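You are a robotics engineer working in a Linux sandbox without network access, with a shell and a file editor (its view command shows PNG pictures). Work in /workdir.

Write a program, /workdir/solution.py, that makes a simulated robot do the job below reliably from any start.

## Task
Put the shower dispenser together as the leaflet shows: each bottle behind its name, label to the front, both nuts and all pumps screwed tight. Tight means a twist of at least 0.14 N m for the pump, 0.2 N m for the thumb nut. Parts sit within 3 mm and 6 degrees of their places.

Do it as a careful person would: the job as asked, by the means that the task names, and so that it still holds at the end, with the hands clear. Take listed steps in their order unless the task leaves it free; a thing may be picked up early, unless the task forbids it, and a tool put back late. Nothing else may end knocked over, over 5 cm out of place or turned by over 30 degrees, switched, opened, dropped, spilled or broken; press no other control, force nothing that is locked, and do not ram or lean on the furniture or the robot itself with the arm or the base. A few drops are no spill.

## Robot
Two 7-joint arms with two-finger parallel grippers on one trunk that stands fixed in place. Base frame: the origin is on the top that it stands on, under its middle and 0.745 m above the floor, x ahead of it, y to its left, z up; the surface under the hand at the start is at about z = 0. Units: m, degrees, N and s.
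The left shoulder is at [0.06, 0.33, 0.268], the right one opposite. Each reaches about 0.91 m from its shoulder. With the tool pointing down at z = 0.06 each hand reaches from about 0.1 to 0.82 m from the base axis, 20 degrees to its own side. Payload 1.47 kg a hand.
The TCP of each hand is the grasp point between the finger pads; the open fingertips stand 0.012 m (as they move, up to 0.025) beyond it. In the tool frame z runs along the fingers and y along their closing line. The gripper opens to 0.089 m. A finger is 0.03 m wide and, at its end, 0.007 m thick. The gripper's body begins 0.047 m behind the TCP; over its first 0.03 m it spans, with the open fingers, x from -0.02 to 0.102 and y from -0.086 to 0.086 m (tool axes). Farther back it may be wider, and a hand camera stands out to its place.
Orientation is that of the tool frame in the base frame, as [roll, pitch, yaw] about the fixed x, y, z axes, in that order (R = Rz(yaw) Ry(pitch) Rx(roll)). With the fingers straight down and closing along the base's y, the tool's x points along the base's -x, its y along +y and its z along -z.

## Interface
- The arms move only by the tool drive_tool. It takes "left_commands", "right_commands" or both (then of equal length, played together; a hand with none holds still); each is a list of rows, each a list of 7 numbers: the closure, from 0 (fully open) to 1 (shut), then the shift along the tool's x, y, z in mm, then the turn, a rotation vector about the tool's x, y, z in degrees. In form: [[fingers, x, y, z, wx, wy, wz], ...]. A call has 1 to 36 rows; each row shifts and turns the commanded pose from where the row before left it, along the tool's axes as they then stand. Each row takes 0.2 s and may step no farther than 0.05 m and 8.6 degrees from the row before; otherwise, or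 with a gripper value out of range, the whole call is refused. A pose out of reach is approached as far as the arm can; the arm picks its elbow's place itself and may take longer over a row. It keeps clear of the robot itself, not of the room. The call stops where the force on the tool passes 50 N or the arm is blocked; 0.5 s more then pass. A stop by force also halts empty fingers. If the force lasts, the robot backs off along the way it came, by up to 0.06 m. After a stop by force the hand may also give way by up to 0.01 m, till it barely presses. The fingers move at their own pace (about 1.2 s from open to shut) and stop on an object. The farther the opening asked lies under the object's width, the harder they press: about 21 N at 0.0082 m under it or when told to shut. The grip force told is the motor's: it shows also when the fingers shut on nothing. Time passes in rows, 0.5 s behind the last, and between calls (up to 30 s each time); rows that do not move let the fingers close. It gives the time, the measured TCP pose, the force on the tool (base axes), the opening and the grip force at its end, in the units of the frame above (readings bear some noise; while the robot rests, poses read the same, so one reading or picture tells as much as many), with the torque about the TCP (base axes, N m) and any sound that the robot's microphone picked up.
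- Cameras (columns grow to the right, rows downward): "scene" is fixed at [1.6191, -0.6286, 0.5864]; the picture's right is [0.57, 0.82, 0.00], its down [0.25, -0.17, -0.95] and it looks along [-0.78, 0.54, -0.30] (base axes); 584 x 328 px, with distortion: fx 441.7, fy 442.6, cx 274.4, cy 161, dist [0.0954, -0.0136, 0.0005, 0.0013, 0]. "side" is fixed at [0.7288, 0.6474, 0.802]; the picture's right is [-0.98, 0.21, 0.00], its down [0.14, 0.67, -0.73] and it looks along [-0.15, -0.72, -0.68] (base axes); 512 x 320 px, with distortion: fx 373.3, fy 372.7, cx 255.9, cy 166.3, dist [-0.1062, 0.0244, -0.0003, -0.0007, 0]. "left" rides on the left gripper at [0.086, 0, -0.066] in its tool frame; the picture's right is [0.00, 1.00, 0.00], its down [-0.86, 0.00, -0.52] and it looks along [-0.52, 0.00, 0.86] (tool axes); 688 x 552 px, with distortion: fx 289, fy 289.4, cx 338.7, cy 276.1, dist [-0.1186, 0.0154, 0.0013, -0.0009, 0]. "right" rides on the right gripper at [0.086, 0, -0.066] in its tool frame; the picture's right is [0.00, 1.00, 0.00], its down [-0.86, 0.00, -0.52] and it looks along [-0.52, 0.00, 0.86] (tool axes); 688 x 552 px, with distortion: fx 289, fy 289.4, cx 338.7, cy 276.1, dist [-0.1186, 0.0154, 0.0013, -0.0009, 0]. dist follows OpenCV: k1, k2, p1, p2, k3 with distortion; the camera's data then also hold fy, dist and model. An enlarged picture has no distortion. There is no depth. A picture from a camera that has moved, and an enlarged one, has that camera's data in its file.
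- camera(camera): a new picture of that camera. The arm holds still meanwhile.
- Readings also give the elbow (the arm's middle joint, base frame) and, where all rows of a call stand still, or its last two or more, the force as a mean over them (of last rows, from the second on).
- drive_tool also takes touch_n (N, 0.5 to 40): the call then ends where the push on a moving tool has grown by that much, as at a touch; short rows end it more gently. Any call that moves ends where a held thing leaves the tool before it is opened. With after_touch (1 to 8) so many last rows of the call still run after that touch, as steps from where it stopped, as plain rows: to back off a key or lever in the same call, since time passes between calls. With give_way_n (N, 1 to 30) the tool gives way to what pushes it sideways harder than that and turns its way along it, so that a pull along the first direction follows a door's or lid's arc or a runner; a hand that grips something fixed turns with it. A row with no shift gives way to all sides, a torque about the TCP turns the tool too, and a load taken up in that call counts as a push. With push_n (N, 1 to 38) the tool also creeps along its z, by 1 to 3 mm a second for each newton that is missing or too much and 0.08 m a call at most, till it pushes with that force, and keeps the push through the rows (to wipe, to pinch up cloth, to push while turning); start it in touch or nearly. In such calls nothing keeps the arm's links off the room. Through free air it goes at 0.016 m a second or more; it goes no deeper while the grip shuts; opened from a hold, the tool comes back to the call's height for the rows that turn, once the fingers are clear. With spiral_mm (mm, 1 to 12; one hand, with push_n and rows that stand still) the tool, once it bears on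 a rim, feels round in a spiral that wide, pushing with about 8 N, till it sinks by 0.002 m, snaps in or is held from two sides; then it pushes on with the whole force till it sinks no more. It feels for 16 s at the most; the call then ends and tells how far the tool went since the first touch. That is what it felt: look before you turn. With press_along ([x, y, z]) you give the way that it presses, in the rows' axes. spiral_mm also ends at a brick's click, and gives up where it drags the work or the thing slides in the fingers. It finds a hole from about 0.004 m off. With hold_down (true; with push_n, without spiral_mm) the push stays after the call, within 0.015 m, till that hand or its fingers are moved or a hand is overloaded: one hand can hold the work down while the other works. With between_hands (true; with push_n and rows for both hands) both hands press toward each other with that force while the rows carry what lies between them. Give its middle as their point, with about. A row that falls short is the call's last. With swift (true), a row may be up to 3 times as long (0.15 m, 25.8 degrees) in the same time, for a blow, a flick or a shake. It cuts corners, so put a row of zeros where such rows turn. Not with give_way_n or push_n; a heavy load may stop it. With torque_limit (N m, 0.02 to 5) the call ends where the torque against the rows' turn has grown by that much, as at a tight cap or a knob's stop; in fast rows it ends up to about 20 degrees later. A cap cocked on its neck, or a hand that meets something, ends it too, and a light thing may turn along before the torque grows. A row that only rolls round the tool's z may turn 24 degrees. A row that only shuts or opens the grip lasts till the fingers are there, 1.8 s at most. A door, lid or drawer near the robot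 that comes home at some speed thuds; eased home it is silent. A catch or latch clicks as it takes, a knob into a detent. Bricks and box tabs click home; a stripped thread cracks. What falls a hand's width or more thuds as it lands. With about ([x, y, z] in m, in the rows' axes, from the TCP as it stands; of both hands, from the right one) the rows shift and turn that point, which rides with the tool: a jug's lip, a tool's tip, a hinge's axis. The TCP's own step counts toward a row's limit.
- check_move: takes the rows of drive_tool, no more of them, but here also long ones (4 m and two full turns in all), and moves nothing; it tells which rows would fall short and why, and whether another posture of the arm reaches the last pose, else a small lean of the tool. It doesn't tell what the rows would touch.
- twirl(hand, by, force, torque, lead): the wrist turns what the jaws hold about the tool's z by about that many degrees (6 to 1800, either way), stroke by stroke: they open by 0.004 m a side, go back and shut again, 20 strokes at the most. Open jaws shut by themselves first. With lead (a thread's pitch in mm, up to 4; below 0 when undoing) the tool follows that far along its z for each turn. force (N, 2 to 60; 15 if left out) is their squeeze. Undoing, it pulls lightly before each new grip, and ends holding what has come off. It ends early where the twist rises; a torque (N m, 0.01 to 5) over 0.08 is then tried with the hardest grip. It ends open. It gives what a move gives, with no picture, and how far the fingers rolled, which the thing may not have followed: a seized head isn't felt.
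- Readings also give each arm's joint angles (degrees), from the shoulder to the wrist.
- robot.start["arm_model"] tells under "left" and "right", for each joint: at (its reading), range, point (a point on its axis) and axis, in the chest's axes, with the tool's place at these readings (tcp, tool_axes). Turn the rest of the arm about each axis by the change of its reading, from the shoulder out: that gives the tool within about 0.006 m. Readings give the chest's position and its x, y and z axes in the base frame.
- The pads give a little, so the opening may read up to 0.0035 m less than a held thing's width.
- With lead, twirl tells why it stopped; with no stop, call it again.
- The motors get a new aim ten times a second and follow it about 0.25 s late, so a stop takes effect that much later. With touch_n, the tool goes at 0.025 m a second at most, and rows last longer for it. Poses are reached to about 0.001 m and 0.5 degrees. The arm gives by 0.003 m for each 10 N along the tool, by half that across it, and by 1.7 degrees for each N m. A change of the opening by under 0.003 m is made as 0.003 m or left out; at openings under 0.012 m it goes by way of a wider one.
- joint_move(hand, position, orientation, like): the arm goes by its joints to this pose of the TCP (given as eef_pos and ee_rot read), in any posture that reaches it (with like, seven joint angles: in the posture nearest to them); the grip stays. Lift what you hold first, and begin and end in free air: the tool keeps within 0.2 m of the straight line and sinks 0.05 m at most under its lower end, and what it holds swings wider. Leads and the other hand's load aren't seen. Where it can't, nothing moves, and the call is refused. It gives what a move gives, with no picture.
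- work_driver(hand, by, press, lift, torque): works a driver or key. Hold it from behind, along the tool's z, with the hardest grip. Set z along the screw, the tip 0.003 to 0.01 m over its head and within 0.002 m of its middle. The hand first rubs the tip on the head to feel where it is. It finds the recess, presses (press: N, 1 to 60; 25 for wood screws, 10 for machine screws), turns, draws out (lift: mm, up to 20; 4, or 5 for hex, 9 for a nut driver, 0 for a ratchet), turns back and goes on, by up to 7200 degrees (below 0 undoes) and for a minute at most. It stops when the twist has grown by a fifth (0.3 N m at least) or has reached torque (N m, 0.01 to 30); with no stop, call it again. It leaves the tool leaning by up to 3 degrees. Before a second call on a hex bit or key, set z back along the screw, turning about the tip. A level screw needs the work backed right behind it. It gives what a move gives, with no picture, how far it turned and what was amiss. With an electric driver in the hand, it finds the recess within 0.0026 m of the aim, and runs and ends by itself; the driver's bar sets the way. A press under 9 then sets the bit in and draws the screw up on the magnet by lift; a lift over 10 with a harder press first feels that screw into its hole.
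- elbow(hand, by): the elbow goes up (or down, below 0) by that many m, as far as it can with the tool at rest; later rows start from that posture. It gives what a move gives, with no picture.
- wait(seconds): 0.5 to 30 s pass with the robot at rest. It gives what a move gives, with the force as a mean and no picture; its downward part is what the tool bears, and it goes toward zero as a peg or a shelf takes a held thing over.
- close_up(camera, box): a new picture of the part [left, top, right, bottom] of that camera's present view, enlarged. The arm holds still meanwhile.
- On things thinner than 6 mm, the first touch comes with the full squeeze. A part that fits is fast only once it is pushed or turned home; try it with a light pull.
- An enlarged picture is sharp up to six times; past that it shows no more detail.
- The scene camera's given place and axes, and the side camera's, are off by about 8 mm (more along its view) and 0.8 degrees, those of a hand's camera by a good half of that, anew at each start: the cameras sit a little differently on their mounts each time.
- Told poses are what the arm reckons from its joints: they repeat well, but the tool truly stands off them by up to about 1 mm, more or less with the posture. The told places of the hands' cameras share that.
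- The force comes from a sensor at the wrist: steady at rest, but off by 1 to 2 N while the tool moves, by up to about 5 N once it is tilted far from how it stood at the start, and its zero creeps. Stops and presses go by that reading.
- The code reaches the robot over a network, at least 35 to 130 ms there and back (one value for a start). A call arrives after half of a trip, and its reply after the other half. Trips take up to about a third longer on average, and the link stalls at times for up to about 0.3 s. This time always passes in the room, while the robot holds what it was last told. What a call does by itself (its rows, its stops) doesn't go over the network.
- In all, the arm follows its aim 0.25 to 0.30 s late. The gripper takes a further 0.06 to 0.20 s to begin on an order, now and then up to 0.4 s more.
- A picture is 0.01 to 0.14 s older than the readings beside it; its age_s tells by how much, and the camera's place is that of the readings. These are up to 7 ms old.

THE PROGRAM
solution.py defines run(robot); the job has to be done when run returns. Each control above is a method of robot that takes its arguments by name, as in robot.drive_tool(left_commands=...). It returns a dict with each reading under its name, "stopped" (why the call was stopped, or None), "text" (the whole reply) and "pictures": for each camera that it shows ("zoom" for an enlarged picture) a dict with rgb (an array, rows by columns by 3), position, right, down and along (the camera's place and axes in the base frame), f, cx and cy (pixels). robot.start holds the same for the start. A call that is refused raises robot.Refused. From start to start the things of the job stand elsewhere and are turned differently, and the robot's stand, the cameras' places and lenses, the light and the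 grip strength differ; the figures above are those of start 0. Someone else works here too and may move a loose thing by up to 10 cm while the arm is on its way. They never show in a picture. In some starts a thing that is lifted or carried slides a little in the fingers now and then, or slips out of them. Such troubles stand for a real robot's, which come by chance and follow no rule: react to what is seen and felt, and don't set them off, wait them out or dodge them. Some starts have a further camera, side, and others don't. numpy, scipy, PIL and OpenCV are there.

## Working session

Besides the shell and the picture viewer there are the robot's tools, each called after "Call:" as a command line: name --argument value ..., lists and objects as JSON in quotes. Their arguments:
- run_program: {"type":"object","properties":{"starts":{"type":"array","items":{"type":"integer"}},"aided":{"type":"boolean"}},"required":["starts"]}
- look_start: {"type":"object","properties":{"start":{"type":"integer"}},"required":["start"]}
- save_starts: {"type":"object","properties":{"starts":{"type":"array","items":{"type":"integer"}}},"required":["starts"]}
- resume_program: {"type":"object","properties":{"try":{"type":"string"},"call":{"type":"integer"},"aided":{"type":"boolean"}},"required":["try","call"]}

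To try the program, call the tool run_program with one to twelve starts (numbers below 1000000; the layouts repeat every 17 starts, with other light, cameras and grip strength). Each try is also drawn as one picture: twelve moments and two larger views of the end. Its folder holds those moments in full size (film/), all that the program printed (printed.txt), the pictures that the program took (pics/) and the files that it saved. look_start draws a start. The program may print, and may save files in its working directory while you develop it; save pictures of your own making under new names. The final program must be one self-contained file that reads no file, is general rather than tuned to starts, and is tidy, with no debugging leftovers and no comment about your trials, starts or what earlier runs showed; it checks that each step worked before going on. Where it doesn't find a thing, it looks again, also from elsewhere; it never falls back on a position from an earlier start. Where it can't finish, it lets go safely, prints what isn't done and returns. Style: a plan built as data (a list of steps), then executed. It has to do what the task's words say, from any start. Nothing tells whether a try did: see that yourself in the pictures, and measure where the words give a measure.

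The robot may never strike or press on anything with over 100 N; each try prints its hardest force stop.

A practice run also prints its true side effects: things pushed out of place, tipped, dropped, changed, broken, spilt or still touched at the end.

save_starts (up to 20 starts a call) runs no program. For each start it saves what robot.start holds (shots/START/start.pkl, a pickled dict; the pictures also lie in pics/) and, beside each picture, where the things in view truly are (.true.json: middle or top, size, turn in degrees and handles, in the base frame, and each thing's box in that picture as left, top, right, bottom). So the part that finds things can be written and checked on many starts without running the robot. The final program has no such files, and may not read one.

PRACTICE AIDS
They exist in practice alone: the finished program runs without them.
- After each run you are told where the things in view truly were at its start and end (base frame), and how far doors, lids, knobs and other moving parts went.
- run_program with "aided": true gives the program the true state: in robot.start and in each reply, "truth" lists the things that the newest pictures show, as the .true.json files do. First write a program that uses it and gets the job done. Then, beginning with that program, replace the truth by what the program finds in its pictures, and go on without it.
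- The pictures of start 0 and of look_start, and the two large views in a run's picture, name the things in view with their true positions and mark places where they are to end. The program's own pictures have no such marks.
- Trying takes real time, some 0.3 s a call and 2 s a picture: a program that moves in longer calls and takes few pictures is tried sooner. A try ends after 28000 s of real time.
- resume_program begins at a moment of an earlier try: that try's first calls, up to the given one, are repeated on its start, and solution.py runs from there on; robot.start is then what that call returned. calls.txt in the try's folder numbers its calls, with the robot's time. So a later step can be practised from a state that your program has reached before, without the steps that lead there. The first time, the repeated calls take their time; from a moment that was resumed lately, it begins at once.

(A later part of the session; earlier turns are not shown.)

```bash
cd /workdir && sed -n 1,270p src/f_hands.py
```

```text
# ---------------------------------------------------------------- picking up and setting down

@dataclass(frozen=True)
class Handle:
    """How a kind of part is gripped, and the heights over its seat that matter when it is set down."""
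    width: float
    play: float
    lowest: float
    lowest_aslant: float
    lined_up: float
    first_touch: float
    slack: float
    spiral_mm: float


HANDLES = {
    "bottle": Handle(2 * NECK_RADIUS, 0.026, 0.1065, 0.107, 0.050, 0.032, 0.006, 3),
    "bar": Handle(2 * BAR_HALF[0], 0.012, -0.004, 0, 0.045, 0.032, 0.008, 2),
    "nut": Handle(2 * NUT_RADIUS, 0.017, 0.003, 0.001, 0.030, 0.013, 0.0035, 3),
    "pump": Handle(2 * COLLAR_RADIUS, 0.016, 0.0035, -0.003, 0.125, 0.012, 0.003, 4),
}
ALL_ROUND = tuple(range(-180, 180, 15))
GRIP_YAWS = {"bottle": ALL_ROUND, "bar": (-90, 90), "nut": ALL_ROUND, "pump": (0, 180)}
LEANS = (0, 10, -10, 20, -20, 30, -30)

# Further places by which a lying part can be shifted, each with the width there.
SPARE_GRIPS = {
    "bottle": [((0, 0, z), 2 * BOTTLE_HALF) for z in (0.025, 0.055, 0.085)],
    "pump": [((0, 0, z), TUBE_RADIUS + BARREL_RADIUS) for z in np.arange(-0.08, -0.015, 0.01)],
}
PARKING = {"left": np.array([0.28, 0.30, 0.42]), "right": np.array([0.30, -0.42, 0.40])}
LOOKING_HEIGHT = 0.32
EASY = 5

# Where the hand passes, as steps back along the fingers and up from its grip.
WAY_IN = ((0, 0), (0.02, 0), (0.05, 0), (0.075, 0), (0.075, 0.05))
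PICK_PATH = (*WAY_IN, (0, 0.03), (0, 0.06), (0, 0.1))
SHIFT_PATH = (*WAY_IN, (0.025, 0.03), (0.025, 0.06))
PLACE_PATH = ((0, 0), (0, 0.03), (0.06, 0))


def hold_of(kind, yaw, lean=0.0, aslant=False):
    """The tool's pose in the frame of the part that it holds."""
    handle, angle = HANDLES[kind], np.radians(lean)
    height = (handle.lowest_aslant if aslant else handle.lowest) + 0.008 * np.cos(angle) + 0.015 * abs(np.sin(angle))
    return tool_pose((0, 0, height), yaw, (0, lean, 0)) @ pose((0, 0, 0.008 - fingertip_reach(handle.width)))


def holds_of(part, shifting):
    """Ways to hold a part as it rests: how awkward each is, the hold, and the width between the fingers."""
    kind, width = part.kind, HANDLES[part.kind].width
    if not fallen(part):
        # A pump that leans on something is taken with the near ends of the pads.
        offsets = (0, 0.009, -0.009) if kind == "pump" and tilt(part.frame) > 5 else (0,)
        for yaw, lean, offset in product(GRIP_YAWS[kind], LEANS, offsets):
            awkward = abs(lean) / 7 + (yaw / 50) ** 2 * (kind == "bottle") + 100 * abs(offset)
            yield awkward, pose((offset, 0, 0)) @ hold_of(kind, yaw, lean), width
    elif overturned(part):
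        for yaw, lean in product(ALL_ROUND, LEANS if shifting else (60,)):
            yield 0, upside_down(NUT_HEIGHT) @ hold_of(kind, yaw, lean, aslant=True), width
    else:
        for roll, slant, side in product((0, 20, -20), (30, 45, 60, 75, 90), (0, 1)):
            hold = hold_of(kind, bearing(part.frame[2]) + roll + 180 * side, slant * (2 * side - 1), aslant=True)
            yield abs(roll) / 12 + (kind == "nut" and slant == 45), hold, width
    if shifting:
        yield from {"nut": pinches, "bar": bar_holds}.get(kind, spare_holds)(part)


def spare_holds(part):
    """Holds that are good only for shifting a lying bottle or pump out of a tight place."""
    kind, into, lengthwise = part.kind, inverse(part.frame), part.frame[:3, 2]
    if abs(lengthwise[2]) < (0.65 if kind == "pump" else 0.4):
        rolls = (0,) if kind == "bottle" else (0, 8, -8, 16, -16)
        for (point, width), turn, lean, roll in product(SPARE_GRIPS[kind], (0, 180), range(-35, 36, 5), rolls):
            tool = tool_pose(apply(part.frame, point), bearing(lengthwise) + turn, (roll, lean, 0))
            if kind == "pump" and np.abs(apply(inverse(into @ tool), ring(COLLAR_RADIUS, 0))[:, 0]).min() < 0.019:
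                continue
            awkward = 1 + 15 * norm(np.subtract(point, HEARTS[kind])) + abs(roll) / 12 + abs(lean) / 40
            yield awkward, into @ backed(tool, fingertip_reach(width) - 0.006), width


def bar_holds(bar):
    """Holds for shifting the bar: across an end, or by the strip beside a hole, with a fingertip's corner in that hole."""
    ends = product((0,), (-0.115, 0.115), range(-35, 36, 10), (2 * BAR_HALF[0],))
    strips = product((-0.0175, 0.0175), POCKET_YS, (-45, -35, -27, 27, 35, 45), (0.009,))
    for (x, y, lean, width), yaw, roll in product([*ends, *strips], GRIP_YAWS["bar"], range(-15, 16, 3)):
        corner = (0.0125 * np.sign(lean * abs(x)), 0, -fingertip_reach(width) - 0.001)
        hold = tool_pose((x, y, 0), yaw, (roll, 0, 0)) @ pose(turn=(0, lean, 0)) @ pose(corner)
        hold = off_the_floor(bar, off_the_floor(bar, hold, width), width + HANDLES["bar"].play)
        bite = BAR_THICK - apply(hold, fingertips(width))[::2, 2].reshape(3, 2).min(axis=0).max()
        if bite > 0.003:
            yield 4 + 20 * abs(y) + abs(lean) / 40 - 700 * min(bite, 0.005), hold, width


def pinches(nut):
    """Holds for shifting a nut. The leading corners of the pads reach close to a wall, and a little way under a shelf."""
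    body = apply(nut.frame, np.vstack(SHAPES["nut"].pieces))
    for turn, lean, aside in product(ALL_ROUND, (-40, -32, -24, -12, -1, 1, 12, 24, 32), (0, 0.007, 0.013, 0.018)):
        tool = tool_pose(heart(nut), bearing(nut.frame[:3, 2]) + turn, (0, lean, 0))
        across = apply(inverse(tool), body)[:, 1]
        width, askew = np.ptp(across), abs(np.sin(np.radians(2 * turn))) * (not nut_on_end(nut))
        tool = tool @ pose((-np.sign(lean) * aside - 0.006 * np.tan(np.radians(lean)), across.min() + width / 2, 0))
        awkward = 1 + 3 * askew + abs(lean) / 40 + (aside / 0.006) ** 2
        yield awkward, inverse(nut.frame) @ backed(tool, fingertip_reach(width) - 0.006), round(width, 3)


def off_the_floor(part, hold, width):
    """The hold, raised as far as the fingertips need to clear what the part lies on."""
    floor = max(underside(part.kind, part.frame), 0)
    if not fallen(part):
        floor = min(floor, BOARD_TOP)
    tips = apply(part.frame @ hold, fingertips(width))
    return inverse(part.frame) @ raised(part.frame @ hold, max(0, floor + 0.001 - tips[:, 2].min()))


@cache
def hand_above_tips(opening):
    points = hand_points(opening)
    return points[points[:, 2] < fingertip_reach(opening) - 0.012]


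def backed(tool, distance):
    return tool @ pose((0, 0, -distance))


@dataclass
class Grasp:
    part: Part
    arm: Arm
    hold: np.ndarray
    width: float
    goal: np.ndarray
    cost: float
    origin: np.ndarray = None

    @property
    def place(self):
        return self.goal @ self.hold

    @property
    def firm(self):
        return max(self.width - 0.005, 0.001) < self.arm.opening < self.width + 0.005

    @property
    def opening(self):
        return self.width + HANDLES[self.part.kind].play


class Hands:
    """The two arms; one works while the other is parked."""

    def __init__(self, link, bench):
        self.bench = bench
        self.arms = [Arm(link, "right"), Arm(link, "left")]
        self.grasp, self.failed_picks = None, []
        # The obstacles' boxes are oversize; as a last resort a hand that feels its way may cut into them this far.
        self.leeway = 0.0

    def use(self, arm):
        for other in self.arms:
            if other is not arm:
                self.park(other)

    def park(self, arm):
        spot = PARKING[arm.name]
        if norm(arm.position - spot) > 0.02:
            self.travel(arm, tool_pose(spot, arm.azimuth(spot)))

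    def nearest(self, spot):
        """The arm that reaches this spot at ease, by preference the one already at work."""
        return max(self.arms, key=lambda arm: min(arm.spare_reach(tool_pose(spot, 0)), 0.05)
                   + 0.2 * min(arm.side * spot[1], -0.05) - 0.01 * norm(arm.position - spot))

    def own_body(self, arm, parked=False):
        """Rough boxes round the trunk and the other hand."""
        other = next(other for other in self.arms if other is not arm)
        tool = tool_pose(PARKING[other.name], other.azimuth(PARKING[other.name])) if parked else other.tool
        return [Box(np.eye(4), (-0.1, -0.05, 0), (0.125, 0.05, 0.6)), Box(tool, (-0.07, -0.1, -0.5), (0.12, 0.1, 0.03))]

    def obstacles(self, arm, without=None, parked=False):
        return self.bench.obstacles(without) + self.own_body(arm, parked)

    def travel(self, arm, target):
        """Rise enough to clear everything, cross over and come down. High, far or sharply turning moves
        go by the joints, which keeps the elbow up; with a load, only the turning ones do."""
        points, load = hand_points(max(arm.opening, FULL_OPENING * (1 - arm.closure))), self.grasp
        if load:
            points = np.vstack([points, apply(inverse(load.hold), outline(load.part.kind))])
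        things, body = self.bench.obstacles(load and load.part), self.own_body(arm)
        start, best = arm.aim, (-np.inf, 0, [])
        by_joints = max(leant(start), leant(target)) > 35 and norm(turn_of(inverse(start) @ target)) > 20
        by_joints |= not load and (arm.strayed or start[2, 3] > LOOKING_HEIGHT - 0.01 or norm((target - start)[:2, 3]) > 0.15)
        lowest = min(start[2, 3], target[2, 3], 0.36)
        if by_joints:
            lowest = 0.36 if load and load.part.kind != "nut" else LOOKING_HEIGHT
        for height in np.arange(lowest, 0.40, 0.015):
            first, last = (arm.within_reach(raised(tool, max(0, height - tool[2, 3]))) for tool in (start, target))
            legs = [first, *arm.detour(first, last), last]
            passing = [apply(tool, points) for tool in arm.sweep(legs[1:], first) or [last]]
            room, elbow_room = (min(clearance(cloud, boxes, 0.015) for cloud in passing) for boxes in (things, body))
            # The arm keeps clear of the robot by itself, so that counts for less.
            if room + elbow_room / 10 > best[0] + 0.001:
                best = (room + elbow_room / 10, room, legs)
            if min(room, elbow_room) > 0.014:
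                break
        _, room, legs = best
        if room < 0:
            raise Setback(f"the {arm.name} hand finds no free way")
        pace = {"speed": 0.15} if load else {"speed": 0.3, "brisk": True}
        if not by_joints:
            arm.move(*legs, *[target] * bool(load), **pace)
        else:
            try:
                arm.move(legs[0], **pace)
            except Setback:
                if load or arm.position[2] < 0.28:
                    raise
            if load:
                arm.swing(arm.within_reach(tool_pose(legs[-1][:3, 3], tool_yaw(legs[-1]))))
            arm.swing(legs[-1])
        if not arm.stands_at(target):
            arm.move(target, speed=0.15 if load else 0.2)

    def look_around(self, centre, arm=None, back=0.07, stagger=0.0, zoom=1):
        """Views of a spot from four sides, from above everything. Stands that are staggered
        to the left and right tell a turn of the lens from a turn of what it sees."""
        spot = np.r_[centre[:2], LOOKING_HEIGHT]
        arm, views = arm or self.nearest(spot), []
        for turn in np.array([-135, -45, 45, 135]) * (-1 if arm.wrist_turn(arm.aim) > 0 else 1):
            stand = apply(upright(spot, arm.azimuth(spot) + turn), (back, 0, 0))
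            stand[1] += stagger if turn % 180 < 90 else -stagger
            views += self.look_from([(arm, arm.within_reach(tool_pose(stand, arm.azimuth(stand) + turn)))], centre, zoom)
        return views

    def look_from(self, stands, at, zoom):
        """The view, as a list, from the first of these arms and poses that is free and in reach."""
        for arm, tool in stands:
            points = apply(tool, hand_points(FULL_OPENING))
            if arm.reaches(tool) and clearance(points, self.obstacles(arm, parked=True)) > 0.012:
                self.use(arm)
                arm.set_opening(FULL_OPENING)
                with suppress(Refusal):
                    self.travel(arm, tool)
                    return [arm.look(at, zoom)]
        return []

    def look_at_front(self, frame, eye, leans, zoom=1):
        """The view, as a list, of a frame's origin from a place in front of it."""
        eye = apply(frame, eye)
        arms = sorted(self.arms, key=lambda arm: -arm.side * frame[1, 3])
        stands = [(arm, tool_pose(eye, heading(frame) + turn, (0, lean, 0)) @ pose(-CAMERA))
                  for lean, turn, arm in product(leans, (0, 35, -35), arms)]
        return self.look_from([stand for stand in stands if self.nearness_to_leaflet(*stand) < 2], frame[:3, 3], zoom)

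    def look_under(self, centre, zoom=1):
        """Views of a spot from low down on either side of the rack."""
        sides = [upright(centre, heading(self.bench.rack.frame) + turn) for turn in (-160, 160, 20, -20)]
        return [view for side in sides for view in self.look_at_front(side, (0.28, 0, 0.255), (0, -20), zoom)]

    def nearness_to_leaflet(self, arm, tool):
        """A long reach lowers the upper arm toward its top edge; an outward one swings the shoulder's housing at it."""
        room = clearance(arm.upper_arm_axis(tool), self.bench.leaflet, 0.072)
        return 120 * (0.072 - room) + max(0, arm.side * bearing(arm.wrist(tool)) - 25) / 10

    def likeness_to_failures(self, arm, pick):
        """A pick that has failed is not tried in just the same way again."""
        changes = [inverse(failed) @ pick for other, failed in self.failed_picks if other is arm]
        return sum(4 / (1 + 50 * norm(change[:3, 3]) + norm(turn_of(change)) / 10) for change in changes)
```

```bash
cd /workdir && sed -n 271,520p src/f_hands.py
```

```text
    def options(self, part, goals, shifting_holds):
        """Each grasp that has both the part and one of the goals in reach."""
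        lying, righting = fallen(part), fallen(part) and not shifting_holds
        turns = range(0, 360, 30) if righting else (0, 180) if part.kind == "bar" else (0,)
        for (awkward, hold, width), arm in product(shifting_holds or holds_of(part, shifting=False), self.arms):
            hold, setting = off_the_floor(part, hold, width), np.eye(4)
            pick = part.frame @ hold
            if leant(pick) > 66 or not (arm.reaches(pick) and arm.reaches(raised(pick, 0.15))):
                continue
            if righting and overturned(part):
                # One hold cannot turn a nut right over, so it is first laid on its side.
                setting = resting("nut", tool_pose((0, 0, 0), 0, (0, -30, 0)) @ inverse(hold))
            awkward += 4 * max(0, -arm.side * pick[1, 3]) + self.likeness_to_failures(arm, pick)
            for (rank, goal), turn in product(enumerate(goals), turns):
                if part.kind == "nut" and not lying and not shifting_holds:
                    goal = upright(goal[:3, 3], arm.azimuth(goal[:3, 3]) - tool_yaw(hold))
                grasp = Grasp(part, arm, hold, width, goal @ pose(turn=(0, 0, turn)) @ setting, awkward + 0.1 * rank)
                place = grasp.place
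                if leant(place) < 66 and arm.reaches(place) and arm.reaches(raised(place, 0.13)):
                    spare = min(map(arm.spare_reach, (pick, raised(pick, 0.15), place, raised(place, 0.13))))
                    grasp.cost += 60 * max(0, (0.06 if righting else 0.02) - spare)
                    grasp.cost += abs(wrap(tool_yaw(place) - tool_yaw(pick))) / 180
                    for tool in (pick, place):
                        grasp.cost += (arm.wrist_turn(tool) / 170) ** 2 + lying * (leant(tool) / 50) ** 2
                        grasp.cost += self.nearness_to_leaflet(arm, tool)
                    yield grasp

    def best_grasp(self, part, goals, shifting_holds=(), limit=np.inf):
        """The least awkward grasp that leaves hand and arm room where the part is and where it goes, or None."""
        boxes = {arm: self.obstacles(arm, part, parked=True) for arm in self.arms}
        best, rooms = None, {}

        def room_along(grasp, tool, path):
            arm, key = grasp.arm, (grasp.arm, tool.tobytes())
            if key not in rooms:
                rooms[key] = clearance(arm.forearm_points(tool), boxes[arm], 0.012)
                for back, up in path:
                    if rooms[key] > 0.002:
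                        points = apply(raised(backed(tool, back), up), hand_above_tips(grasp.opening))
                        leeway = self.leeway * (back < 0.06 and path is not PLACE_PATH)
                        rooms[key] = min(rooms[key], clearance(points, boxes[arm], rooms[key]) + leeway)
            return rooms[key]

        for grasp in sorted(self.options(part, goals, shifting_holds), key=lambda grasp: grasp.cost):
            if grasp.cost >= limit:
                break
            pick = part.frame @ grasp.hold
            room = room_along(grasp, pick, SHIFT_PATH if shifting_holds else PICK_PATH)
            if room > 0.002:
                room = min(room, room_along(grasp, grasp.place, PLACE_PATH))
                stubbed = clearance(apply(pick, fingertips(grasp.opening)), boxes[grasp.arm]) < -0.001
                grasp.cost += (0.012 - room) * 400 + 12 * stubbed
            if room > 0.002 and grasp.cost < limit:
                best, limit = grasp, grasp.cost
        return best

    def shifting_grasp(self, part, limit):
        """A grasp that shifts the part to where its next move is less awkward than the limit, or toward there."""
        def usable(way):
            hold = way[1]
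            return self.best_grasp(part, [backed(part.frame @ hold, 0.025) @ inverse(hold)], [way])

        holds = list(islice(filter(usable, sorted(holds_of(part, shifting=True), key=lambda way: way[0])), 100))
        if not holds:
            return None
        rests, places, better = part.frame, self.bench.resting_places(part), []
        for frame in places:
            part.frame = frame
            trial = self.best_grasp(part, self.bench.next_places(part)[:2], limit=limit)
            better += [(trial.cost, frame)] if trial else []
            if sum(cost < EASY - 1 for cost, _ in better) == 8:
                break
        part.frame = rests
        if not better:
            return None
        goals = [frame for _, frame in sorted(better, key=lambda place: place[0])[:12]]

        def way_left(frame):
            return norm((frame - goals[0])[:2, 3])

        places.sort(key=way_left)
        halfway = [frame for frame in places if way_left(frame) < way_left(rests) - 0.08]
        for choice in (goals, halfway, places if limit == np.inf else []):
            grasp = self.best_grasp(part, choice[::len(choice) // 60 + 1], holds)
            if grasp:
                return grasp
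        return None

    def take(self, grasp):
        """Pick the part up from where it is seen to be just before."""
        part, arm, expected = grasp.part, grasp.arm, grasp.part.frame
        self.failed_picks.append((arm, part.frame @ grasp.hold))
        self.use(arm)
        arm.set_opening(grasp.opening)
        self.travel(arm, backed(part.frame @ grasp.hold, 0.075))
        match = self.bench.recheck(part, [arm.look()])
        if norm(part.frame[:3, 3] - expected[:3, 3]) > 0.008 or match < (0.62 if part.last_seen is None else 0.35):
            self.bench.lose(part)
            raise Setback(f"the {part.name} is not where it was seen")
        pick = part.frame @ grasp.hold
        arm.move(backed(pick, 0.07))
        unloaded = arm.read("contact_force")[2]
        if arm.approach(pick, touch=5) and norm(arm.position - pick[:3, 3]) > 0.005:
            self.bench.lose(part)
            raise Setback(f"the fingers met something on the way to the {part.name}")
        arm.grip()
        if not grasp.firm:
            self.bench.lose(part)
            raise Setback(f"the fingers did not close on the {part.name}")
        across = apply(inverse(arm.tool), heart(part))[1]
        grasp.origin, grasp.hold = part.frame, inverse(part.frame) @ arm.tool @ pose((0, across, 0))
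        if part.kind in THREADS and not fallen(part) and part.frame[2, 3] > BOARD_TOP + POST_TOP:
            self.free_from_thread(grasp, unloaded)
        self.grasp = grasp
        self.bench.fitted.discard(part)

    def free_from_thread(self, grasp, unloaded):
        """A part that has caught on its thread comes off only when it is turned back to the start and then pulled."""
        arm, axis = grasp.arm, pose(grasp.part.frame[:3, 3])
        arm.drive(arm.rows_through([axis @ pose(turn=(0, 0, 24)) @ inverse(axis) @ arm.aim], 0.02, 15), torque_limit=0.1)
        arm.drive(arm.rows_through([raised(arm.aim, 0.01)], 0.002, 15) + [np.zeros(6)] * 3)
        if arm.read("contact_force")[2] < unloaded - 2:
            arm.move(raised(arm.aim, -0.01), speed=0.02)
            self.bench.lose(grasp.part)
            raise Setback(f"{grasp.part.name} does not come off its thread")

    def keep_hold(self):
        """Make sure that the load is still in the fingers, and note where it is."""
        grasp = self.grasp
        grasp.part.frame = grasp.arm.tool @ inverse(grasp.hold)
        if not grasp.firm:
            raise Setback(f"the {grasp.part.name} slipped out of the fingers")

    def draw_out(self):
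        """Draw the load sideways from under whatever would be in the way of lifting the hand or the load."""
        grasp, arm = self.grasp, self.grasp.arm
        boxes, heights = self.bench.obstacles(grasp.part), np.arange(0, 0.15, 0.015)
        hand = np.vstack([apply(raised(arm.aim, height), hand_above_tips(grasp.width)) for height in heights])
        load = np.vstack([apply(raised(grasp.part.frame, height), outline(grasp.part.kind)) for height in heights[2:]])
        shifts = np.vstack([np.zeros(3), *[ring(radius, 0.002, 12) for radius in (0.01, 0.02, 0.03, 0.04)]])
        for swept, shift in product((np.vstack([hand, load]), hand), shifts):
            if clearance(swept + shift, boxes) > 0.002:
                arm.approach(pose(shift) @ arm.aim, touch=5)
                return
        if arm.approach(raised(arm.aim, 0.12), touch=8):
            raise Setback(f"the {grasp.part.name} cannot be lifted from where it lies")

    def carry(self):
        """Lift the load clear and bring it over its goal."""
        grasp = self.grasp
        arm, kind = grasp.arm, grasp.part.kind
        standing_pump = kind == "pump" and not fallen(grasp.part)
        if fallen(grasp.part) or kind == "nut":
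            self.draw_out()
        arm.move(raised(arm.aim, TUBE_LENGTH + 0.015 if standing_pump else 0.03), speed=0.08)
        self.keep_hold()
        self.travel(arm, raised(grasp.place, HANDLES[kind].lined_up))

    def look_at_load(self):
        """See how the load now sits in the fingers; returns the view."""
        grasp = self.grasp
        self.keep_hold()
        view = grasp.arm.look()
        self.bench.in_fingers(grasp.part, view, grasp.arm.tool)
        grasp.hold = inverse(grasp.part.frame) @ grasp.arm.tool
        return view

    def thread_tube(self, height):
        """Feel a pump's tube into the opening under it, then let the collar down to this height over its seat."""
        grasp, arm = self.grasp, self.grasp.arm
        for aside in ((0, 0), (0.006, 0), (-0.006, 0), (0, 0.006), (0, -0.006), (0.012, 0), (-0.012, 0)):
            place = pose(upright((0, 0, 0), tool_yaw(grasp.place))[:3, :2] @ aside) @ grasp.place
            arm.move(raised(place, TUBE_LENGTH + 0.014), speed=0.08)
            touched = (arm.approach(raised(place, TUBE_LENGTH - 0.008), touch=2)
                       or arm.approach(raised(grasp.place, height), touch=5))
            self.keep_hold()
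            if not touched:
                return
            arm.move(raised(arm.aim, 0.008))
        raise Setback(f"the tube of {grasp.part.name} does not go in")

    def lower(self, feel=True):
        """Set the load down by touch; tells whether it reached its goal."""
        grasp, arm = self.grasp, self.grasp.arm
        handle = HANDLES[grasp.part.kind]
        arm.move(raised(grasp.place, handle.first_touch), speed=0.08)
        arm.approach(raised(grasp.place, -0.004), touch=3, speed=0.015)
        self.keep_hold()
        if feel and arm.position[2] - grasp.place[2, 3] > handle.slack:
            downward = arm.aim[:3, :3].T @ -UP
            arm.drive([np.zeros(6)] * 3, push_n=4, spiral_mm=handle.spiral_mm, press_along=downward.tolist())
            self.keep_hold()
        return arm.position[2] - grasp.place[2, 3] < handle.slack

    def push_with_tube(self):
        """Bring the held pump to its goal, push its tube gently ahead from there, and draw it back."""
        grasp, arm = self.grasp, self.grasp.arm
        self.carry()
        self.look_at_load()
        arm.approach(grasp.place, touch=3)
        start = arm.aim
        arm.approach(push_from(grasp.goal) @ start, touch=4, speed=0.015)
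        arm.move(start, speed=0.05)
        self.keep_hold()

    def release(self):
        grasp, arm = self.grasp, self.grasp.arm
        grasp.part.frame, self.grasp, self.failed_picks, self.leeway = grasp.goal, None, [], 0.0
        arm.grip(grasp.width + 0.012)
        arm.move(backed(arm.aim, 0.03), arm.within_reach(backed(arm.aim, 0.06)))

    def set_aside(self, goal):
        """Bring the load to a plain standing place and leave it there."""
        grasp = self.grasp
        grasp.goal = goal
        self.carry()
        self.look_at_load()
        if grasp.part.kind == "pump" and tilt(goal) < 25:
            self.thread_tube(0.016)
        self.lower(feel=False)
        self.release()
        self.bench.lose(grasp.part)

    def let_go(self):
        """After a setback: put a load back, open the fingers and draw back."""
        grasp = self.grasp
        if grasp and grasp.firm:
            try:
                self.set_aside(grasp.origin if tilt(grasp.origin) < 25 else grasp.goal)
            except Setback:
                if self.grasp and grasp.firm:
                    grasp.arm.approach(raised(grasp.arm.aim, -grasp.arm.position[2]), touch=3)
        if self.grasp:
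            self.bench.lose(grasp.part, grasp.arm.tool @ inverse(grasp.hold))
            self.grasp = None
        for arm in self.arms:
            if arm.closure > 0.9:
                arm.grip(arm.opening + 0.014)
            if arm.position[2] < 0.25:
                arm.drive(arm.rows_through([arm.within_reach(backed(arm.aim, 0.06))], 0.08, 30))
```

```bash
cd /workdir && cat src/g_job.py
```

```text
# ---------------------------------------------------------------- the job

STROKE = 270


class Job:
    def __init__(self, robot):
        self.link = Link(robot)
        self.bench = Bench()
        self.hands = Hands(self.link, self.bench)
        self.views = [View(robot.start["pictures"][arm.name], arm) for arm in self.hands.arms
                      if arm.name in robot.start["pictures"]]
        self.overviews = cycle([(0.45, 0.0), (0.45, -0.25), (0.45, 0.25)])

    def find_holder(self):
        """Find the holder, and let both cameras learn their true places from it."""
        bench = self.bench
        views, self.views = self.views or self.hands.look_around(next(self.overviews)), []
        for view in views:
            view.lens.board = Lens().board * np.percentile(view.rgb[view.clear > 0], 65) / 125
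            view.renew()
        bench.holder.frame = bench.spot_holder(views)
        if bench.holder.frame is None:
            raise Setback("the holder is not in sight")
        views = []
        for arm in self.hands.arms:
            centre = bench.holder.frame[:3, 3] + (0, 0.07 * arm.side, 0)
            views += self.hands.look_around(centre, arm, back=0.02, stagger=0.06)
        if not bench.calibrate(views):
            raise Setback("the holder and its name plates are not seen clearly")
        bench.note_fixtures(views)
        self.views = views

    def find_parts(self):
        bench = self.bench
        for part in bench.parts.values():
            part.frame = None
        for names, side in ((PUMPS, 1), (BOTTLES, -1)):
            group = [bench.parts[name] for name in names]
            hints = [part.frame for part in group if bench.find(part, self.views)]
            spots = [hint[:3, 3] for hint in hints]
            views = self.hands.look_around(np.mean(spots or [apply(bench.holder.frame, (0, 0.25 * side, 0))], axis=0))
            self.views += views
            bench.align(self.views)
            for part in group:
                part.frame = None
            for part in group:
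                bench.find(part, views, hints)
        for part in bench.parts.values():
            if part.frame is None and not bench.find(part, self.views):
                self.search(part)
            elif part.kind == "bottle":
                self.find_label(part, self.views)
        bench.settle(self.views)

    def find_label(self, bottle, views):
        """Look at the faces of a standing bottle, the likeliest first, until it is clear which one bears the label."""
        lead, faces = self.bench.turn_to_label(bottle, views)
        for face in faces:
            if lead < 0.1:
                views = views + self.hands.look_at_front(face, (0.11, 0, 0.27), (0, 20, 35))
                lead, _ = self.bench.turn_to_label(bottle, views)
        if lead < 0.02:
            self.bench.lose(bottle)
            raise Setback(f"the label of the {bottle.name} is not to be found")

    def search(self, part):
        """Look for a part round where it was last, then over the whole board; returns the wide views that show it."""
        bench, hands = self.bench, self.hands
        if part.frame is not None:
            bench.lose(part)
        hints, looks = [], [(hands.look_around, apply(bench.holder.frame, (0.05, y, 0))) for y in (0, -0.25, 0.25)]
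        if part.kind == "nut" and bench.rack.frame is not None:
            looks.insert(0, (hands.look_under, bench.rack.frame[:3, 3]))
        if part.last_seen is not None:
            hints = [part.last_seen, bench.goal(part)]
            looks.insert(0, (hands.look_around, part.last_seen[:3, 3]))
        for look, centre in looks:
            views = look(centre)
            if not bench.find(part, views, hints, any_rest=True):
                continue
            zoom = ZOOMS[part.kind]
            if zoom > 1 or norm((heart(part) - centre)[:2]) > 0.06:
                closer = (hands.look_under(heart(part), zoom) if bench.under_rack(part)
                          else hands.look_around(heart(part), back=0.1, zoom=zoom))
                if not bench.find(part, showing(closer, part), [part.frame], any_rest=True, sure=0.95):
                    continue
                views += closer if zoom == 1 else []
            if part.kind == "bottle" and not fallen(part):
                self.find_label(part, views)
            return views
        raise Setback(f"the {part.name} is not to be found")

    def push_out(self, nut):
        """Borrow the nearest pump, and push a nut that no finger reaches out from under the rack with its tube."""
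        bench, hands = self.bench, self.hands
        pump = min((bench.parts[name] for name in PUMPS), key=lambda pump: norm(pump.home[:3, 3] - heart(nut)))
        if pump.frame is None:
            self.search(pump)
        grasp = hands.best_grasp(pump, bench.pushing_places(pump, nut))
        if not grasp:
            raise Setback(f"no hand can bring a tube under the rack to {nut.name}")
        hands.take(grasp)
        hands.push_with_tube()
        hands.set_aside(pump.home)
        self.search(pump)

    def grasp_for_goal(self, part):
        """A grasp that takes the part to its goal. If it is hemmed in or has fallen, it is first shifted or stood up."""
        bench, hands = self.bench, self.hands
        for _ in range(7):
            grasp = hands.best_grasp(part, bench.next_places(part))
            awkward = not grasp or (grasp.cost > EASY and (fallen(part) or len(hands.failed_picks) > 1))
            shift = awkward and hands.shifting_grasp(part, grasp.cost - 2 if grasp else np.inf)
            if grasp and not shift and not fallen(part):
                return grasp
            grasp = shift or grasp
            if grasp:
                hands.take(grasp)
                hands.set_aside(grasp.goal)
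            else:
                hands.leeway = min(hands.leeway + 0.003, 0.006)
                if not bench.under_rack(part):
                    break
                self.push_out(part)
            self.search(part)
        bench.lose(part)
        raise Setback(f"no hand can get the {part.name} to its place")

    def fit_part(self, name):
        """Bring a part to its place: a bottle into its pocket, the bar, a nut or a pump onto its thread."""
        bench, hands, part = self.bench, self.hands, self.bench.parts[name]
        if bench.holder_in_doubt:
            bench.regain_holder(hands.look_around(bench.holder.frame[:3, 3]))
        if part.frame is None:
            for other in bench.disturbed(part, self.search(part)):
                self.search(other)
        if not bench.in_place(part):
            grasp, part.screwed = self.grasp_for_goal(part), 0.0
            hands.take(grasp)
            hands.carry()
            self.seat(grasp)
            hands.release()
            self.check(part, grasp.arm, bench.in_place)
        bench.fitted.add(part)

    def seat(self, grasp):
        """Line the load up with its place, by sight, and set it down there."""
        bench, hands, part = self.bench, self.hands, grasp.part
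        turn = pose(turn=(0, 0, heading(inverse(bench.goal(part)) @ grasp.goal)))
        for _ in range(3):
            bench.follow_holder([hands.look_at_load()])
            grasp.goal = bench.goal(part) @ turn
            if part.kind == "pump":
                if grasp.arm.position[2] - grasp.place[2, 3] > TUBE_LENGTH:
                    hands.thread_tube(0.04)
                bench.follow_neck(part, hands.look_at_load())
                grasp.goal = bench.goal(part)
            if hands.lower():
                return
            grasp.arm.move(raised(grasp.arm.aim, 0.025), speed=0.08)
        raise Setback(f"the {part.name} does not go down on its seat")

    def check(self, part, arm, as_it_should):
        """Look at a part from just above it and, if that leaves a doubt, from all sides."""
        bench, view = self.bench, arm.look()
        bench.follow_holder([view])
        spread = (0.003, 0.003, 0.002, 0, 0, 0 if part.kind == "nut" else 3)
        if bench.recheck(part, [view], spread) < 0.5 or not as_it_should(part):
            self.search(part)
        if not as_it_should(part):
            raise Setback(f"the {part.name} does not sit as it should")

    def screw(self, name):
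        """Turn a nut or a pump down its thread, stroke by stroke, and tighten it."""
        part = self.bench.parts[name]
        self.fit_part(name)
        thread, arm = THREADS[part.kind], self.hands.nearest(part.frame[:3, 3])
        self.hover(arm, part)
        if self.bench.recheck(part, [arm.look()], (0.002, 0.002, 0.0003, 0, 0, 3 * (part.kind == "pump"))) < 0.4:
            self.search(part)
            self.fit_part(name)
            self.hover(arm, part)
        snug = False
        while part.screwed < thread.travel + 400:
            room = self.grip_for_stroke(arm, part)
            if not snug:
                fast = int(np.clip(thread.travel - 60 - part.screwed, 0, room) // 18)
                snug = self.twist(arm, part, [18] * fast + [4] * int((room - 18 * fast) // 4), torque_limit=0.12)
            elif self.tighten(arm, part):
                break
            else:
                snug = False
        else:
            raise Setback(f"{name} does not come tight")
        arm.grip(HANDLES[part.kind].width + 0.012)
        arm.move(raised(arm.aim, 0.06))
        self.check(part, arm, self.bench.screwed_down)
        self.bench.fitted.add(part)

    def hover(self, arm, part):
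        self.hands.use(arm)
        arm.set_opening(HANDLES[part.kind].width + 0.012)
        self.hands.travel(arm, raised(self.stroke_start(arm, part)[0], 0.055))

    def stroke_start(self, arm, part):
        """The grip on a threaded part that has the wrist far back and spares a nozzle, and its yaw."""
        yaw = arm.azimuth(part.frame[:3, 3]) + STROKE / 2
        if part.kind == "pump":
            yaw = min(yaw, heading(part.frame) + 15 + 180 * np.floor((yaw + 15 - heading(part.frame)) / 180))
        return upright(part.frame[:3, 3], 0) @ hold_of(part.kind, yaw), yaw

    def grip_for_stroke(self, arm, part):
        """Take a fresh grip on a threaded part; gives the turn that the wrist then has room for."""
        width, (tool, yaw) = HANDLES[part.kind].width, self.stroke_start(arm, part)
        hovering = arm.position[2] - tool[2, 3] > 0.02
        if not hovering:
            arm.grip(width + 0.012)
        if part.kind == "nut" and not hovering:
            arm.move(tool, brisk=True)
        else:
            arm.move(raised(arm.aim, 0 if hovering else 0.042), raised(tool, 0.042), brisk=True)
            if arm.approach(tool, touch=5):
                raise Setback(f"the fingers met something beside {part.name}")
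        arm.grip()
        if abs(arm.opening - width) > 0.005:
            self.bench.lose(part)
            raise Setback(f"the fingers did not close on {part.name}")
        return yaw - arm.azimuth(part.frame[:3, 3]) + STROKE / 2

    def twist(self, arm, part, steps, **options):
        """Turn the gripped part clockwise, following its thread down; tells whether the twist stopped that."""
        thread, yaw = THREADS[part.kind], arm.yaw
        left = max(0, thread.travel - part.screwed)
        sinking = np.diff(np.minimum(np.cumsum([0, *steps]), left)) / 360 * thread.pitch
        stopped = arm.drive([np.array([0, 0, down, 0, 0, step]) for down, step in zip(sinking, steps)], **options)
        turn = yaw - arm.yaw
        part.frame = part.frame @ pose((0, 0, -min(turn, left) / 360 * thread.pitch), (0, 0, -turn))
        part.screwed += turn
        return stopped is not None

    def tighten(self, arm, part):
        """Turn slowly until the full twist is felt, and tell whether it was. The wrist swings back a little
        where it stops, so it then pulls on; the fingers slip before that can do harm."""
        thread, idle = THREADS[part.kind], arm.read("moment")[2]
        if not self.twist(arm, part, [1.5] * 36, torque_limit=thread.twist):
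            return False
        for pull in (thread.last_pull, 6, 6, 6):
            self.twist(arm, part, [3] * (pull // 3))
            if arm.read("moment")[2] - idle > thread.twist + 0.045:
                break
        return True

    def inspect(self):
        """Look the finished work over: the bottles from the front, where the bar does not hide them, the rest all round."""
        bench, hands, amiss = self.bench, self.hands, []
        around = hands.look_around(bench.holder.frame[:3, 3], back=0.04)
        front = hands.look_at_front(bench.holder.frame, (0.22, 0, 0.3), (0, 20, -20)) or around
        bench.follow_holder(around)
        for part in bench.parts.values():
            match = bench.recheck(part, front if part.kind == "bottle" else around, (0.003, 0.003, 0.002, 0, 0, 3))
            if match < 0.35 or not (bench.screwed_down if part.kind in THREADS else bench.in_place)(part):
                amiss.append(part.name)
        if amiss:
            raise Setback("not seen in place: " + ", ".join(amiss))

    def clear_hands(self):
        for arm in self.hands.arms:
            self.hands.park(arm)


PLAN = [("find the holder", Job.find_holder), ("find the parts", Job.find_parts)]
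PLAN += [(f"stand the {name} behind its name", Job.fit_part, name) for name in BOTTLES]
PLAN += [("lay the locking bar over the necks", Job.fit_part, "locking bar")]
PLAN += [step for name in NUTS + PUMPS
         for step in ((f"set {name} on its thread", Job.fit_part, name), (f"screw {name} tight", Job.screw, name))]
PLAN += [("look the work over", Job.inspect), ("clear the hands", Job.clear_hands)]
ATTEMPTS = 12

# A fit that has no edges or no views to go by ends in a ValueError.
TROUBLES = (Setback, ValueError)


def carry_out(job, title, action, *arguments):
    """Try a step until it works; tells whether it did."""
    for _ in range(ATTEMPTS):
        try:
            action(job, *arguments)
            return True
        except TROUBLES as trouble:
            print(f"{title}: {trouble}")
        with suppress(*TROUBLES):
            job.hands.let_go()
    return False


def run(robot):
    job = Job(robot)
    for number, step in enumerate(PLAN):
        if not carry_out(job, *step):
            with suppress(*TROUBLES):
                job.clear_hands()
            print("Not done:", "; ".join(step[0] for step in PLAN[number:]))
            return
    print("The dispenser is put together.")
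```

```bash
cd /workdir && cat t103.py && echo ------- && cat t102.py && echo ------- && cat t88.py && echo ---- && cat vh.py && ls runs | tail -80 | tr '\n' ' '
```

```text
from t39 import *
import collections
D=collections.defaultdict(list); E0=[]
runs=[r for r in sorted(os.listdir('runs')) if r[:3] in('046','048','049')]
for run in runs:
    R=Run(run); c0=R.tagged('take')[0]; H=R.bench(c0).holder.frame; T=LE[int(run.split('start')[1])%17][0]; E0.append(err(H,T))
    for c,d in R.L.items():
        if 'zoom' in d['cams'] or c>260: continue
        d['lens']=R.L[c0]['lens']; B=R.bench(max(c,c0)); B.holder.frame=H; v=R.view(c); e=Edges(v,B.holder,B.known,4); R._v.clear()
        if not len(e.points): continue
        mm=e.miss/np.linalg.norm(e.rates[B.holder][:,:3],axis=1)*1000; x,y,z=e.points.T; eye=apply(inverse(H),v.frame[:3,3])
        for name,sel in (('front',(x>.04)&(abs(y)<.13)),('back',(x<-.04)&(abs(y)<.13)),('end+',(y>.136)&(abs(x)<.04)),('end-',(y<-.136)&(abs(x)<.04)),('pocket',z>.03)):
            for lv,s2 in (('low',z<.006),('top',z>=.006)):
                s=sel&s2&(e.weight>.5)
                if s.sum()>5: D[name,lv,'high' if eye[2]>.34 else 'near'].append(np.median(mm[s]))
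np.set_printoptions(precision=2); print(np.mean(E0,0),np.std(E0,0))
for k in sorted(D): print(k,len(D[k]),round(np.median(D[k]),2),round(np.std(D[k]),2))
-------
from t39 import *
rows=[]
for run in sorted(os.listdir('runs')):
    if not run[:3].isdigit() or int(run[:3])<36 or not os.path.exists(f'runs/{run}/truth.jsonl'): continue
    R=Run(run); name='locking bar'
    cs=[c for c in R.tagged('look_at_load<seat') if .04<R.L[c]['state'][R.L[c]['cam']+'_opening']<.047]
    if not cs or not R.truth(cs[0],name): continue
    c=cs[0]; h=max(k for k in R.tagged('take') if k<c); B=R.bench(c); p=B.parts[name]; v=R.view(c); B.in_fingers(p,v,v.tool)
    H0=B.holder.frame; rot=H0[:2,:2].T
    th=[t for k in R.L if k<=c for t in R.truth(k,'dispenser holder')][-1]
    e0=rot@((true_frame(R.truth(c,name)[0])-p.frame)[:2,3]-(np.array(th['centre'][:2])-H0[:2,3]))*1000
    B1=R.bench(h)
    try: B1.follow_holder([R.view(h)])
    except Setback: print('setback')
    e1=e0+rot@(B1.holder.frame-H0)[:2,3]*1000
    b=min((B.parts[n] for n in BOTTLES),key=lambda b:norm(b.frame[:2,3]-v.frame[:2,3])); neck=replace(b,kind='neck')
    m=fit([v],{neck:(.002,.002,.0005,0,0,0)},[],reaches=(8,6,4,3,2))[neck]; e2=e0+rot@(neck.frame-b.frame)[:2,3]*1000
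    rows.append(np.r_[e0,e1,e2])
    if max(norm(e0),norm(e1),norm(e2))>1.7: print(run,R.L[c]['cam'][0],e0,e1,e2,round(m,2))
np.set_printoptions(precision=2); A=np.array(rows); print(len(A),A.mean(0),np.sqrt((A**2).mean(0)))
-------
from t77 import *
for rn in RUNS[int(sys.argv[1])::2]:
    R,views,B=load(rn); T=true_parts(num(rn)); out=[]
    if len(views)!=16: continue
    def chk(n,vs,hints=()):
        p=B.parts[n]
        if not B.find(p,vs,hints): return 'X'
        e=min((err(p.frame,q.frame) for q in T.parts.values() if q.colour==p.colour),key=lambda e:norm(e[:3]))
        return '.' if norm(e[:3])<4 and (p.kind!='pump' or abs(e[5])<5) else str(e.round().tolist())
    def clear():
        for p in B.parts.values(): p.frame=None
    clear(); out.append(''.join(chk(n,views[:8]) for n in PUMPS)); h=[p.frame for p in B.known[1:]]
    clear(); out.append(''.join(chk(n,views[8:12],h) for n in PUMPS))
    out.append(''.join(chk(n,views[12:16]) for n in BOTTLES))
    out.append(''.join(chk(n,views) for n in ('locking bar',*NUTS)))
    print(rn,num(rn)%17,*out,flush=True)
----
"""offline harness: loads sources, rebuilds Views and bench state from saved runs (020+)"""
import re,json,glob,os,sys,types,time,numpy as np,cv2,dd
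sys.modules['vhG']=types.ModuleType('vhG'); G=sys.modules['vhG'].__dict__
for f in sorted(glob.glob('/workdir/'+os.environ.get('SRC','src')+'/[a-g]_*.py')): exec(compile(open(f).read(),f,'exec'),G)
globals().update({k:v for k,v in G.items() if not k.startswith('__')})
np.set_printoptions(precision=1,suppress=True,linewidth=200)
def true_frame(t):
    c=np.array(t["centre"],float); yaw=t["yaw"]-90; z=t["foot_top_z"][0]
    if t["name"]=="pump": return upright((c[0],c[1],t["foot_top_z"][1]-PUMP_TOP),yaw)@pose((-0.0077,0,0))
    return upright((c[0],c[1],z),yaw)
class FArm: pass
class Run:
    def __init__(s,run):
        s.name=run; s.L={d['call']:d for d in dd.load(run)}; s._v={}
    def view(s,c):
        if c not in s._v:
            d=s.L[c]; h=d['cam']; a=FArm(); st=d['state']; a.lens=Lens(); a.lens.frame=np.array(d['lens'][h][0]); a.lens.board=np.array(d['lens'][h][1])
            a.offset=Offset(); a.offset.frame=np.array((d['lens'][h]+[np.eye(4)])[2])
            a.tool=a.offset.frame@pose(st[h+'_eef_pos'],Rotation.from_euler('xyz',st[h+'_ee_rot'],degrees=True).as_rotvec(degrees=True)); a.opening=st[h+'_opening']
            pic=dd.pic(d['file']); v=View(pic,a); v.raw=pic['rgb']; v.tool=a.tool; v.d=d; s._v[c]=v
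        return s._v[c]
    def views(s,a,b): return [s.view(c) for c in s.L if a<=c<=b]
    def tagged(s,t): return [c for c,d in s.L.items() if t in d['tag']]
    def bench(s,c):
        d=s.L[c]; b=Bench(); b.pockets=d['pockets']
        for n,f in d['parts'].items(): (b.holder if n=='holder' else b.parts[n]).frame=np.array(f)
        return b
    def truth(s,c,name): return [t for t in s.L[c]['truth'] or [] if t['name'] in name]
def err(f,t):
    d=inverse(t)@f; return np.r_[d[:3,3]*1000,turn_of(d)]
def draw(view,parts,scene=(),scale=2,box=None,reach=3,found=True):
    im=cv2.resize(view.raw[:,:,::-1],None,fx=scale,fy=scale,interpolation=cv2.INTER_CUBIC)
    allp=[]
    for p in parts:
        e=Edges(view,p,scene,reach); allp+=[view.pixels(apply(p.frame,[HEARTS.get(p.kind,(0,0,0))]))[0]]
        for px,n,m,w in zip(e.pixels,e.normals,e.miss,e.weight):
            q=(px+.5)*scale-.5; cv2.circle(im,tuple(int(x) for x in np.round(q*8)),8,(0,255,255),-1,cv2.LINE_AA,3)
            if w>.3 and found:
                q=(px+n*m+.5)*scale-.5; cv2.circle(im,tuple(int(x) for x in np.round(q*8)),6,(0,0,255),-1,cv2.LINE_AA,3)
    if box and len(allp):
        c=np.clip(np.mean(allp,0)*scale,box//2,np.array(im.shape[1::-1])-box//2).astype(int); im=im[c[1]-box//2:c[1]+box//2,c[0]-box//2:c[0]+box//2]
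    return im
037_start53 037_start54 038_start47 039_start48 040_start47 041_start47 042_start55 042_start56 042_start57 042_start58 042_start59 042_start60 042_start61 042_start62 043_start63 043_start64 043_start66 043_start67 043_start69 043_start71 043_start77 043_start78 044_start63 044_start66 044_start67 044_start71 044_start77 044_start8 045_start102 045_start103 045_start104 045_start107 045_start108 045_start109 045_start115 045_start116 046_start108 046_start109 046_start110 046_start111 046_start112 046_start113 046_start114 046_start60 047_start86 047_start87 047_start90 047_start91 047_start95 047_start96 047_start97 047_start99 048_start114 048_start122 048_start125 048_start128 048_start129 048_start131 048_start134 048_start97 049_start11 049_start122 049_start131 049_start29 049_start48 049_start56 050_start38 050_start39 050_start41 050_start42 050_start44 050_start65 050_start74 050_start83 051_start43 051_start45 051_start65 051_start68 051_start74 051_start83 
```

```bash
cd /workdir && cat t77.py && cat t39.py | head -40 && time python3 t103.py
```

```text
"""replay of the pump/nut/bottle/bar finding; prints margins"""
from t65 import *
def load(rn):
    R=Run(rn); cs=[c for c in R.L if 'look_around' in R.L[c]['tag']]
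    first=R.tagged('take')[0]; last=R.L[first]; cs=[c for c in cs if c<first]; views=[R.view(c) for c in cs]
    for v in views:
        h=v.d['cam']; l=last['lens'][h]+[np.eye(4)]; v.lens.frame=np.array(l[0]); v.lens.board=np.array(l[1]); v.offset.frame=np.array(l[2]); v.renew()
    return R,views,R.bench(first)
def num(rn): return int(rn.split('start')[1].split('_')[0])
RUNS=list({num(r):r[5:] for r in sorted(glob.glob('runs/0*')) if len(glob.glob(r+'/pics/*'))>100 and '045_start109' not in r}.values())
def true_parts(s):
    return true_job(s%17).bench
if __name__=='__main__':
  for rn in RUNS[int(sys.argv[1])::2]:
    R,views,B=load(rn); T=true_parts(num(rn)); out=[]
    board=apply(B.holder.frame,pairs(np.linspace(-.09,.18,12),np.linspace(-.35,.35,30),0))
    gains=[np.median(sample(v.rgb,v.pixels(board))[in_sight(v,board,[])].mean(1))/v.lens.board.mean() for v in views[:16]]
    pcs=[np.percentile(v.rgb[v.clear>0],65)/v.lens.board.mean() for v in views[:16]]
    pv=views[8:12]
    for n in PUMPS:
        q=replace(B.parts[n],frame=T.parts[n].frame); m=fit(pv,{q:STANDING},[B.holder])[q]; l=likeness(pv,q,q.frame[None],[B.holder])[0]
        f=q.frame; turn_to_nozzle(q,pv); e1=heading(inverse(f)@q.frame); turn_to_nozzle(q,views); e2=heading(inverse(f)@q.frame)
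        out.append(f'{m:.2f}+{l:.2f} {e1:.0f}/{e2:.0f}')
    print(rn,num(rn)%17,len(views),' | '.join(out),'gain',np.round([min(gains),max(gains)],2).tolist(),'p65/gain',np.round(np.percentile(np.divide(pcs,gains),[0,50,100]),2).tolist(),flush=True)
from t11 import *
def picks(J,p,n=8):
    B=J.bench; out=[]
    for (awk,hold,w),arm in product(holds_of(p,True),J.hands.arms):
        pick=p.frame@off_the_floor(p,hold,w); pts=hand_above_tips(w+HANDLES[p.kind].play)
        if leant(pick)>66 or not(arm.reaches(pick) and arm.reaches(raised(pick,.15))): continue
        boxes=J.hands.obstacles(arm,p,True); worst=(.02,)
        for b,u in SHIFT_PATH:
            P=apply(raised(backed(pick,b),u),pts)
            for bx in boxes:
                if clearance(P,[bx])<min(worst[0],.02):
                    d=bx.distance(P); worst=(d.min(),(b,u),(pts[d.argmin()]*1000).round().tolist(),(apply(inverse(B.holder.frame),(bx.low+bx.high)/2)*1000).round().tolist())
        out.append((round(float(worst[0])*1000,1),arm.name[0],round(w*1000),round(awk,1),'yaw',round(wrap(tool_yaw(pick)-heading(B.holder.frame))),tool_lean(pick).round().tolist()[:2],*worst[1:],'fore',round(1000*clearance(arm.forearm_points(pick),boxes))))
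    for o in sorted(out,key=lambda o:-o[0])[:n]: print('  ',o)
if __name__=='__main__':
    R=Run('034_start8'); cs=[c for c in R.L if 135<c<=148 and 'zoom' in R.L[c]['cams']]; J=job_at(R,cs[-1]); p=J.bench.parts[NUTS[1]]
    J.bench.find(p,[R.view(c) for c in cs],[p.frame],True,.95)
    print((inverse(J.bench.holder.frame)@p.frame)[:3]*100,tilt(p.frame)); picks(J,p,8); chain(J,p)
    from mont import mont
    mont([draw(R.view(c),[p],J.bench.scene,2,300) for c in cs],'v/u.png',4)
[-0.11  0.02 -0.17  0.   -0.    0.01] [0.29 0.43 0.22 0.   0.   0.05]
('back', 'low', 'high') 152 -0.36 0.49
('back', 'low', 'near') 32 -0.56 0.41
('back', 'top', 'high') 266 -0.18 0.31
('back', 'top', 'near') 272 -0.16 0.46
('end+', 'low', 'high') 122 -0.79 0.7
('end+', 'low', 'near') 57 -0.67 0.8
('end+', 'top', 'high') 262 0.04 0.36
('end+', 'top', 'near') 299 -0.26 0.33
('end-', 'low', 'high') 113 -0.78 0.77
('end-', 'low', 'near') 92 -0.95 0.65
('end-', 'top', 'high') 258 -0.01 0.96
('end-', 'top', 'near') 288 0.05 0.36
('front', 'low', 'high') 202 -0.63 0.39
('front', 'low', 'near') 391 -0.54 0.59
('front', 'top', 'high') 246 -0.09 0.34
('front', 'top', 'near') 81 -0.01 0.39
('pocket', 'top', 'high') 84 0.01 0.38
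('pocket', 'top', 'near') 136 0.21 0.59
real	0m41.852s
user	0m40.220s
sys	0m1.587s
```

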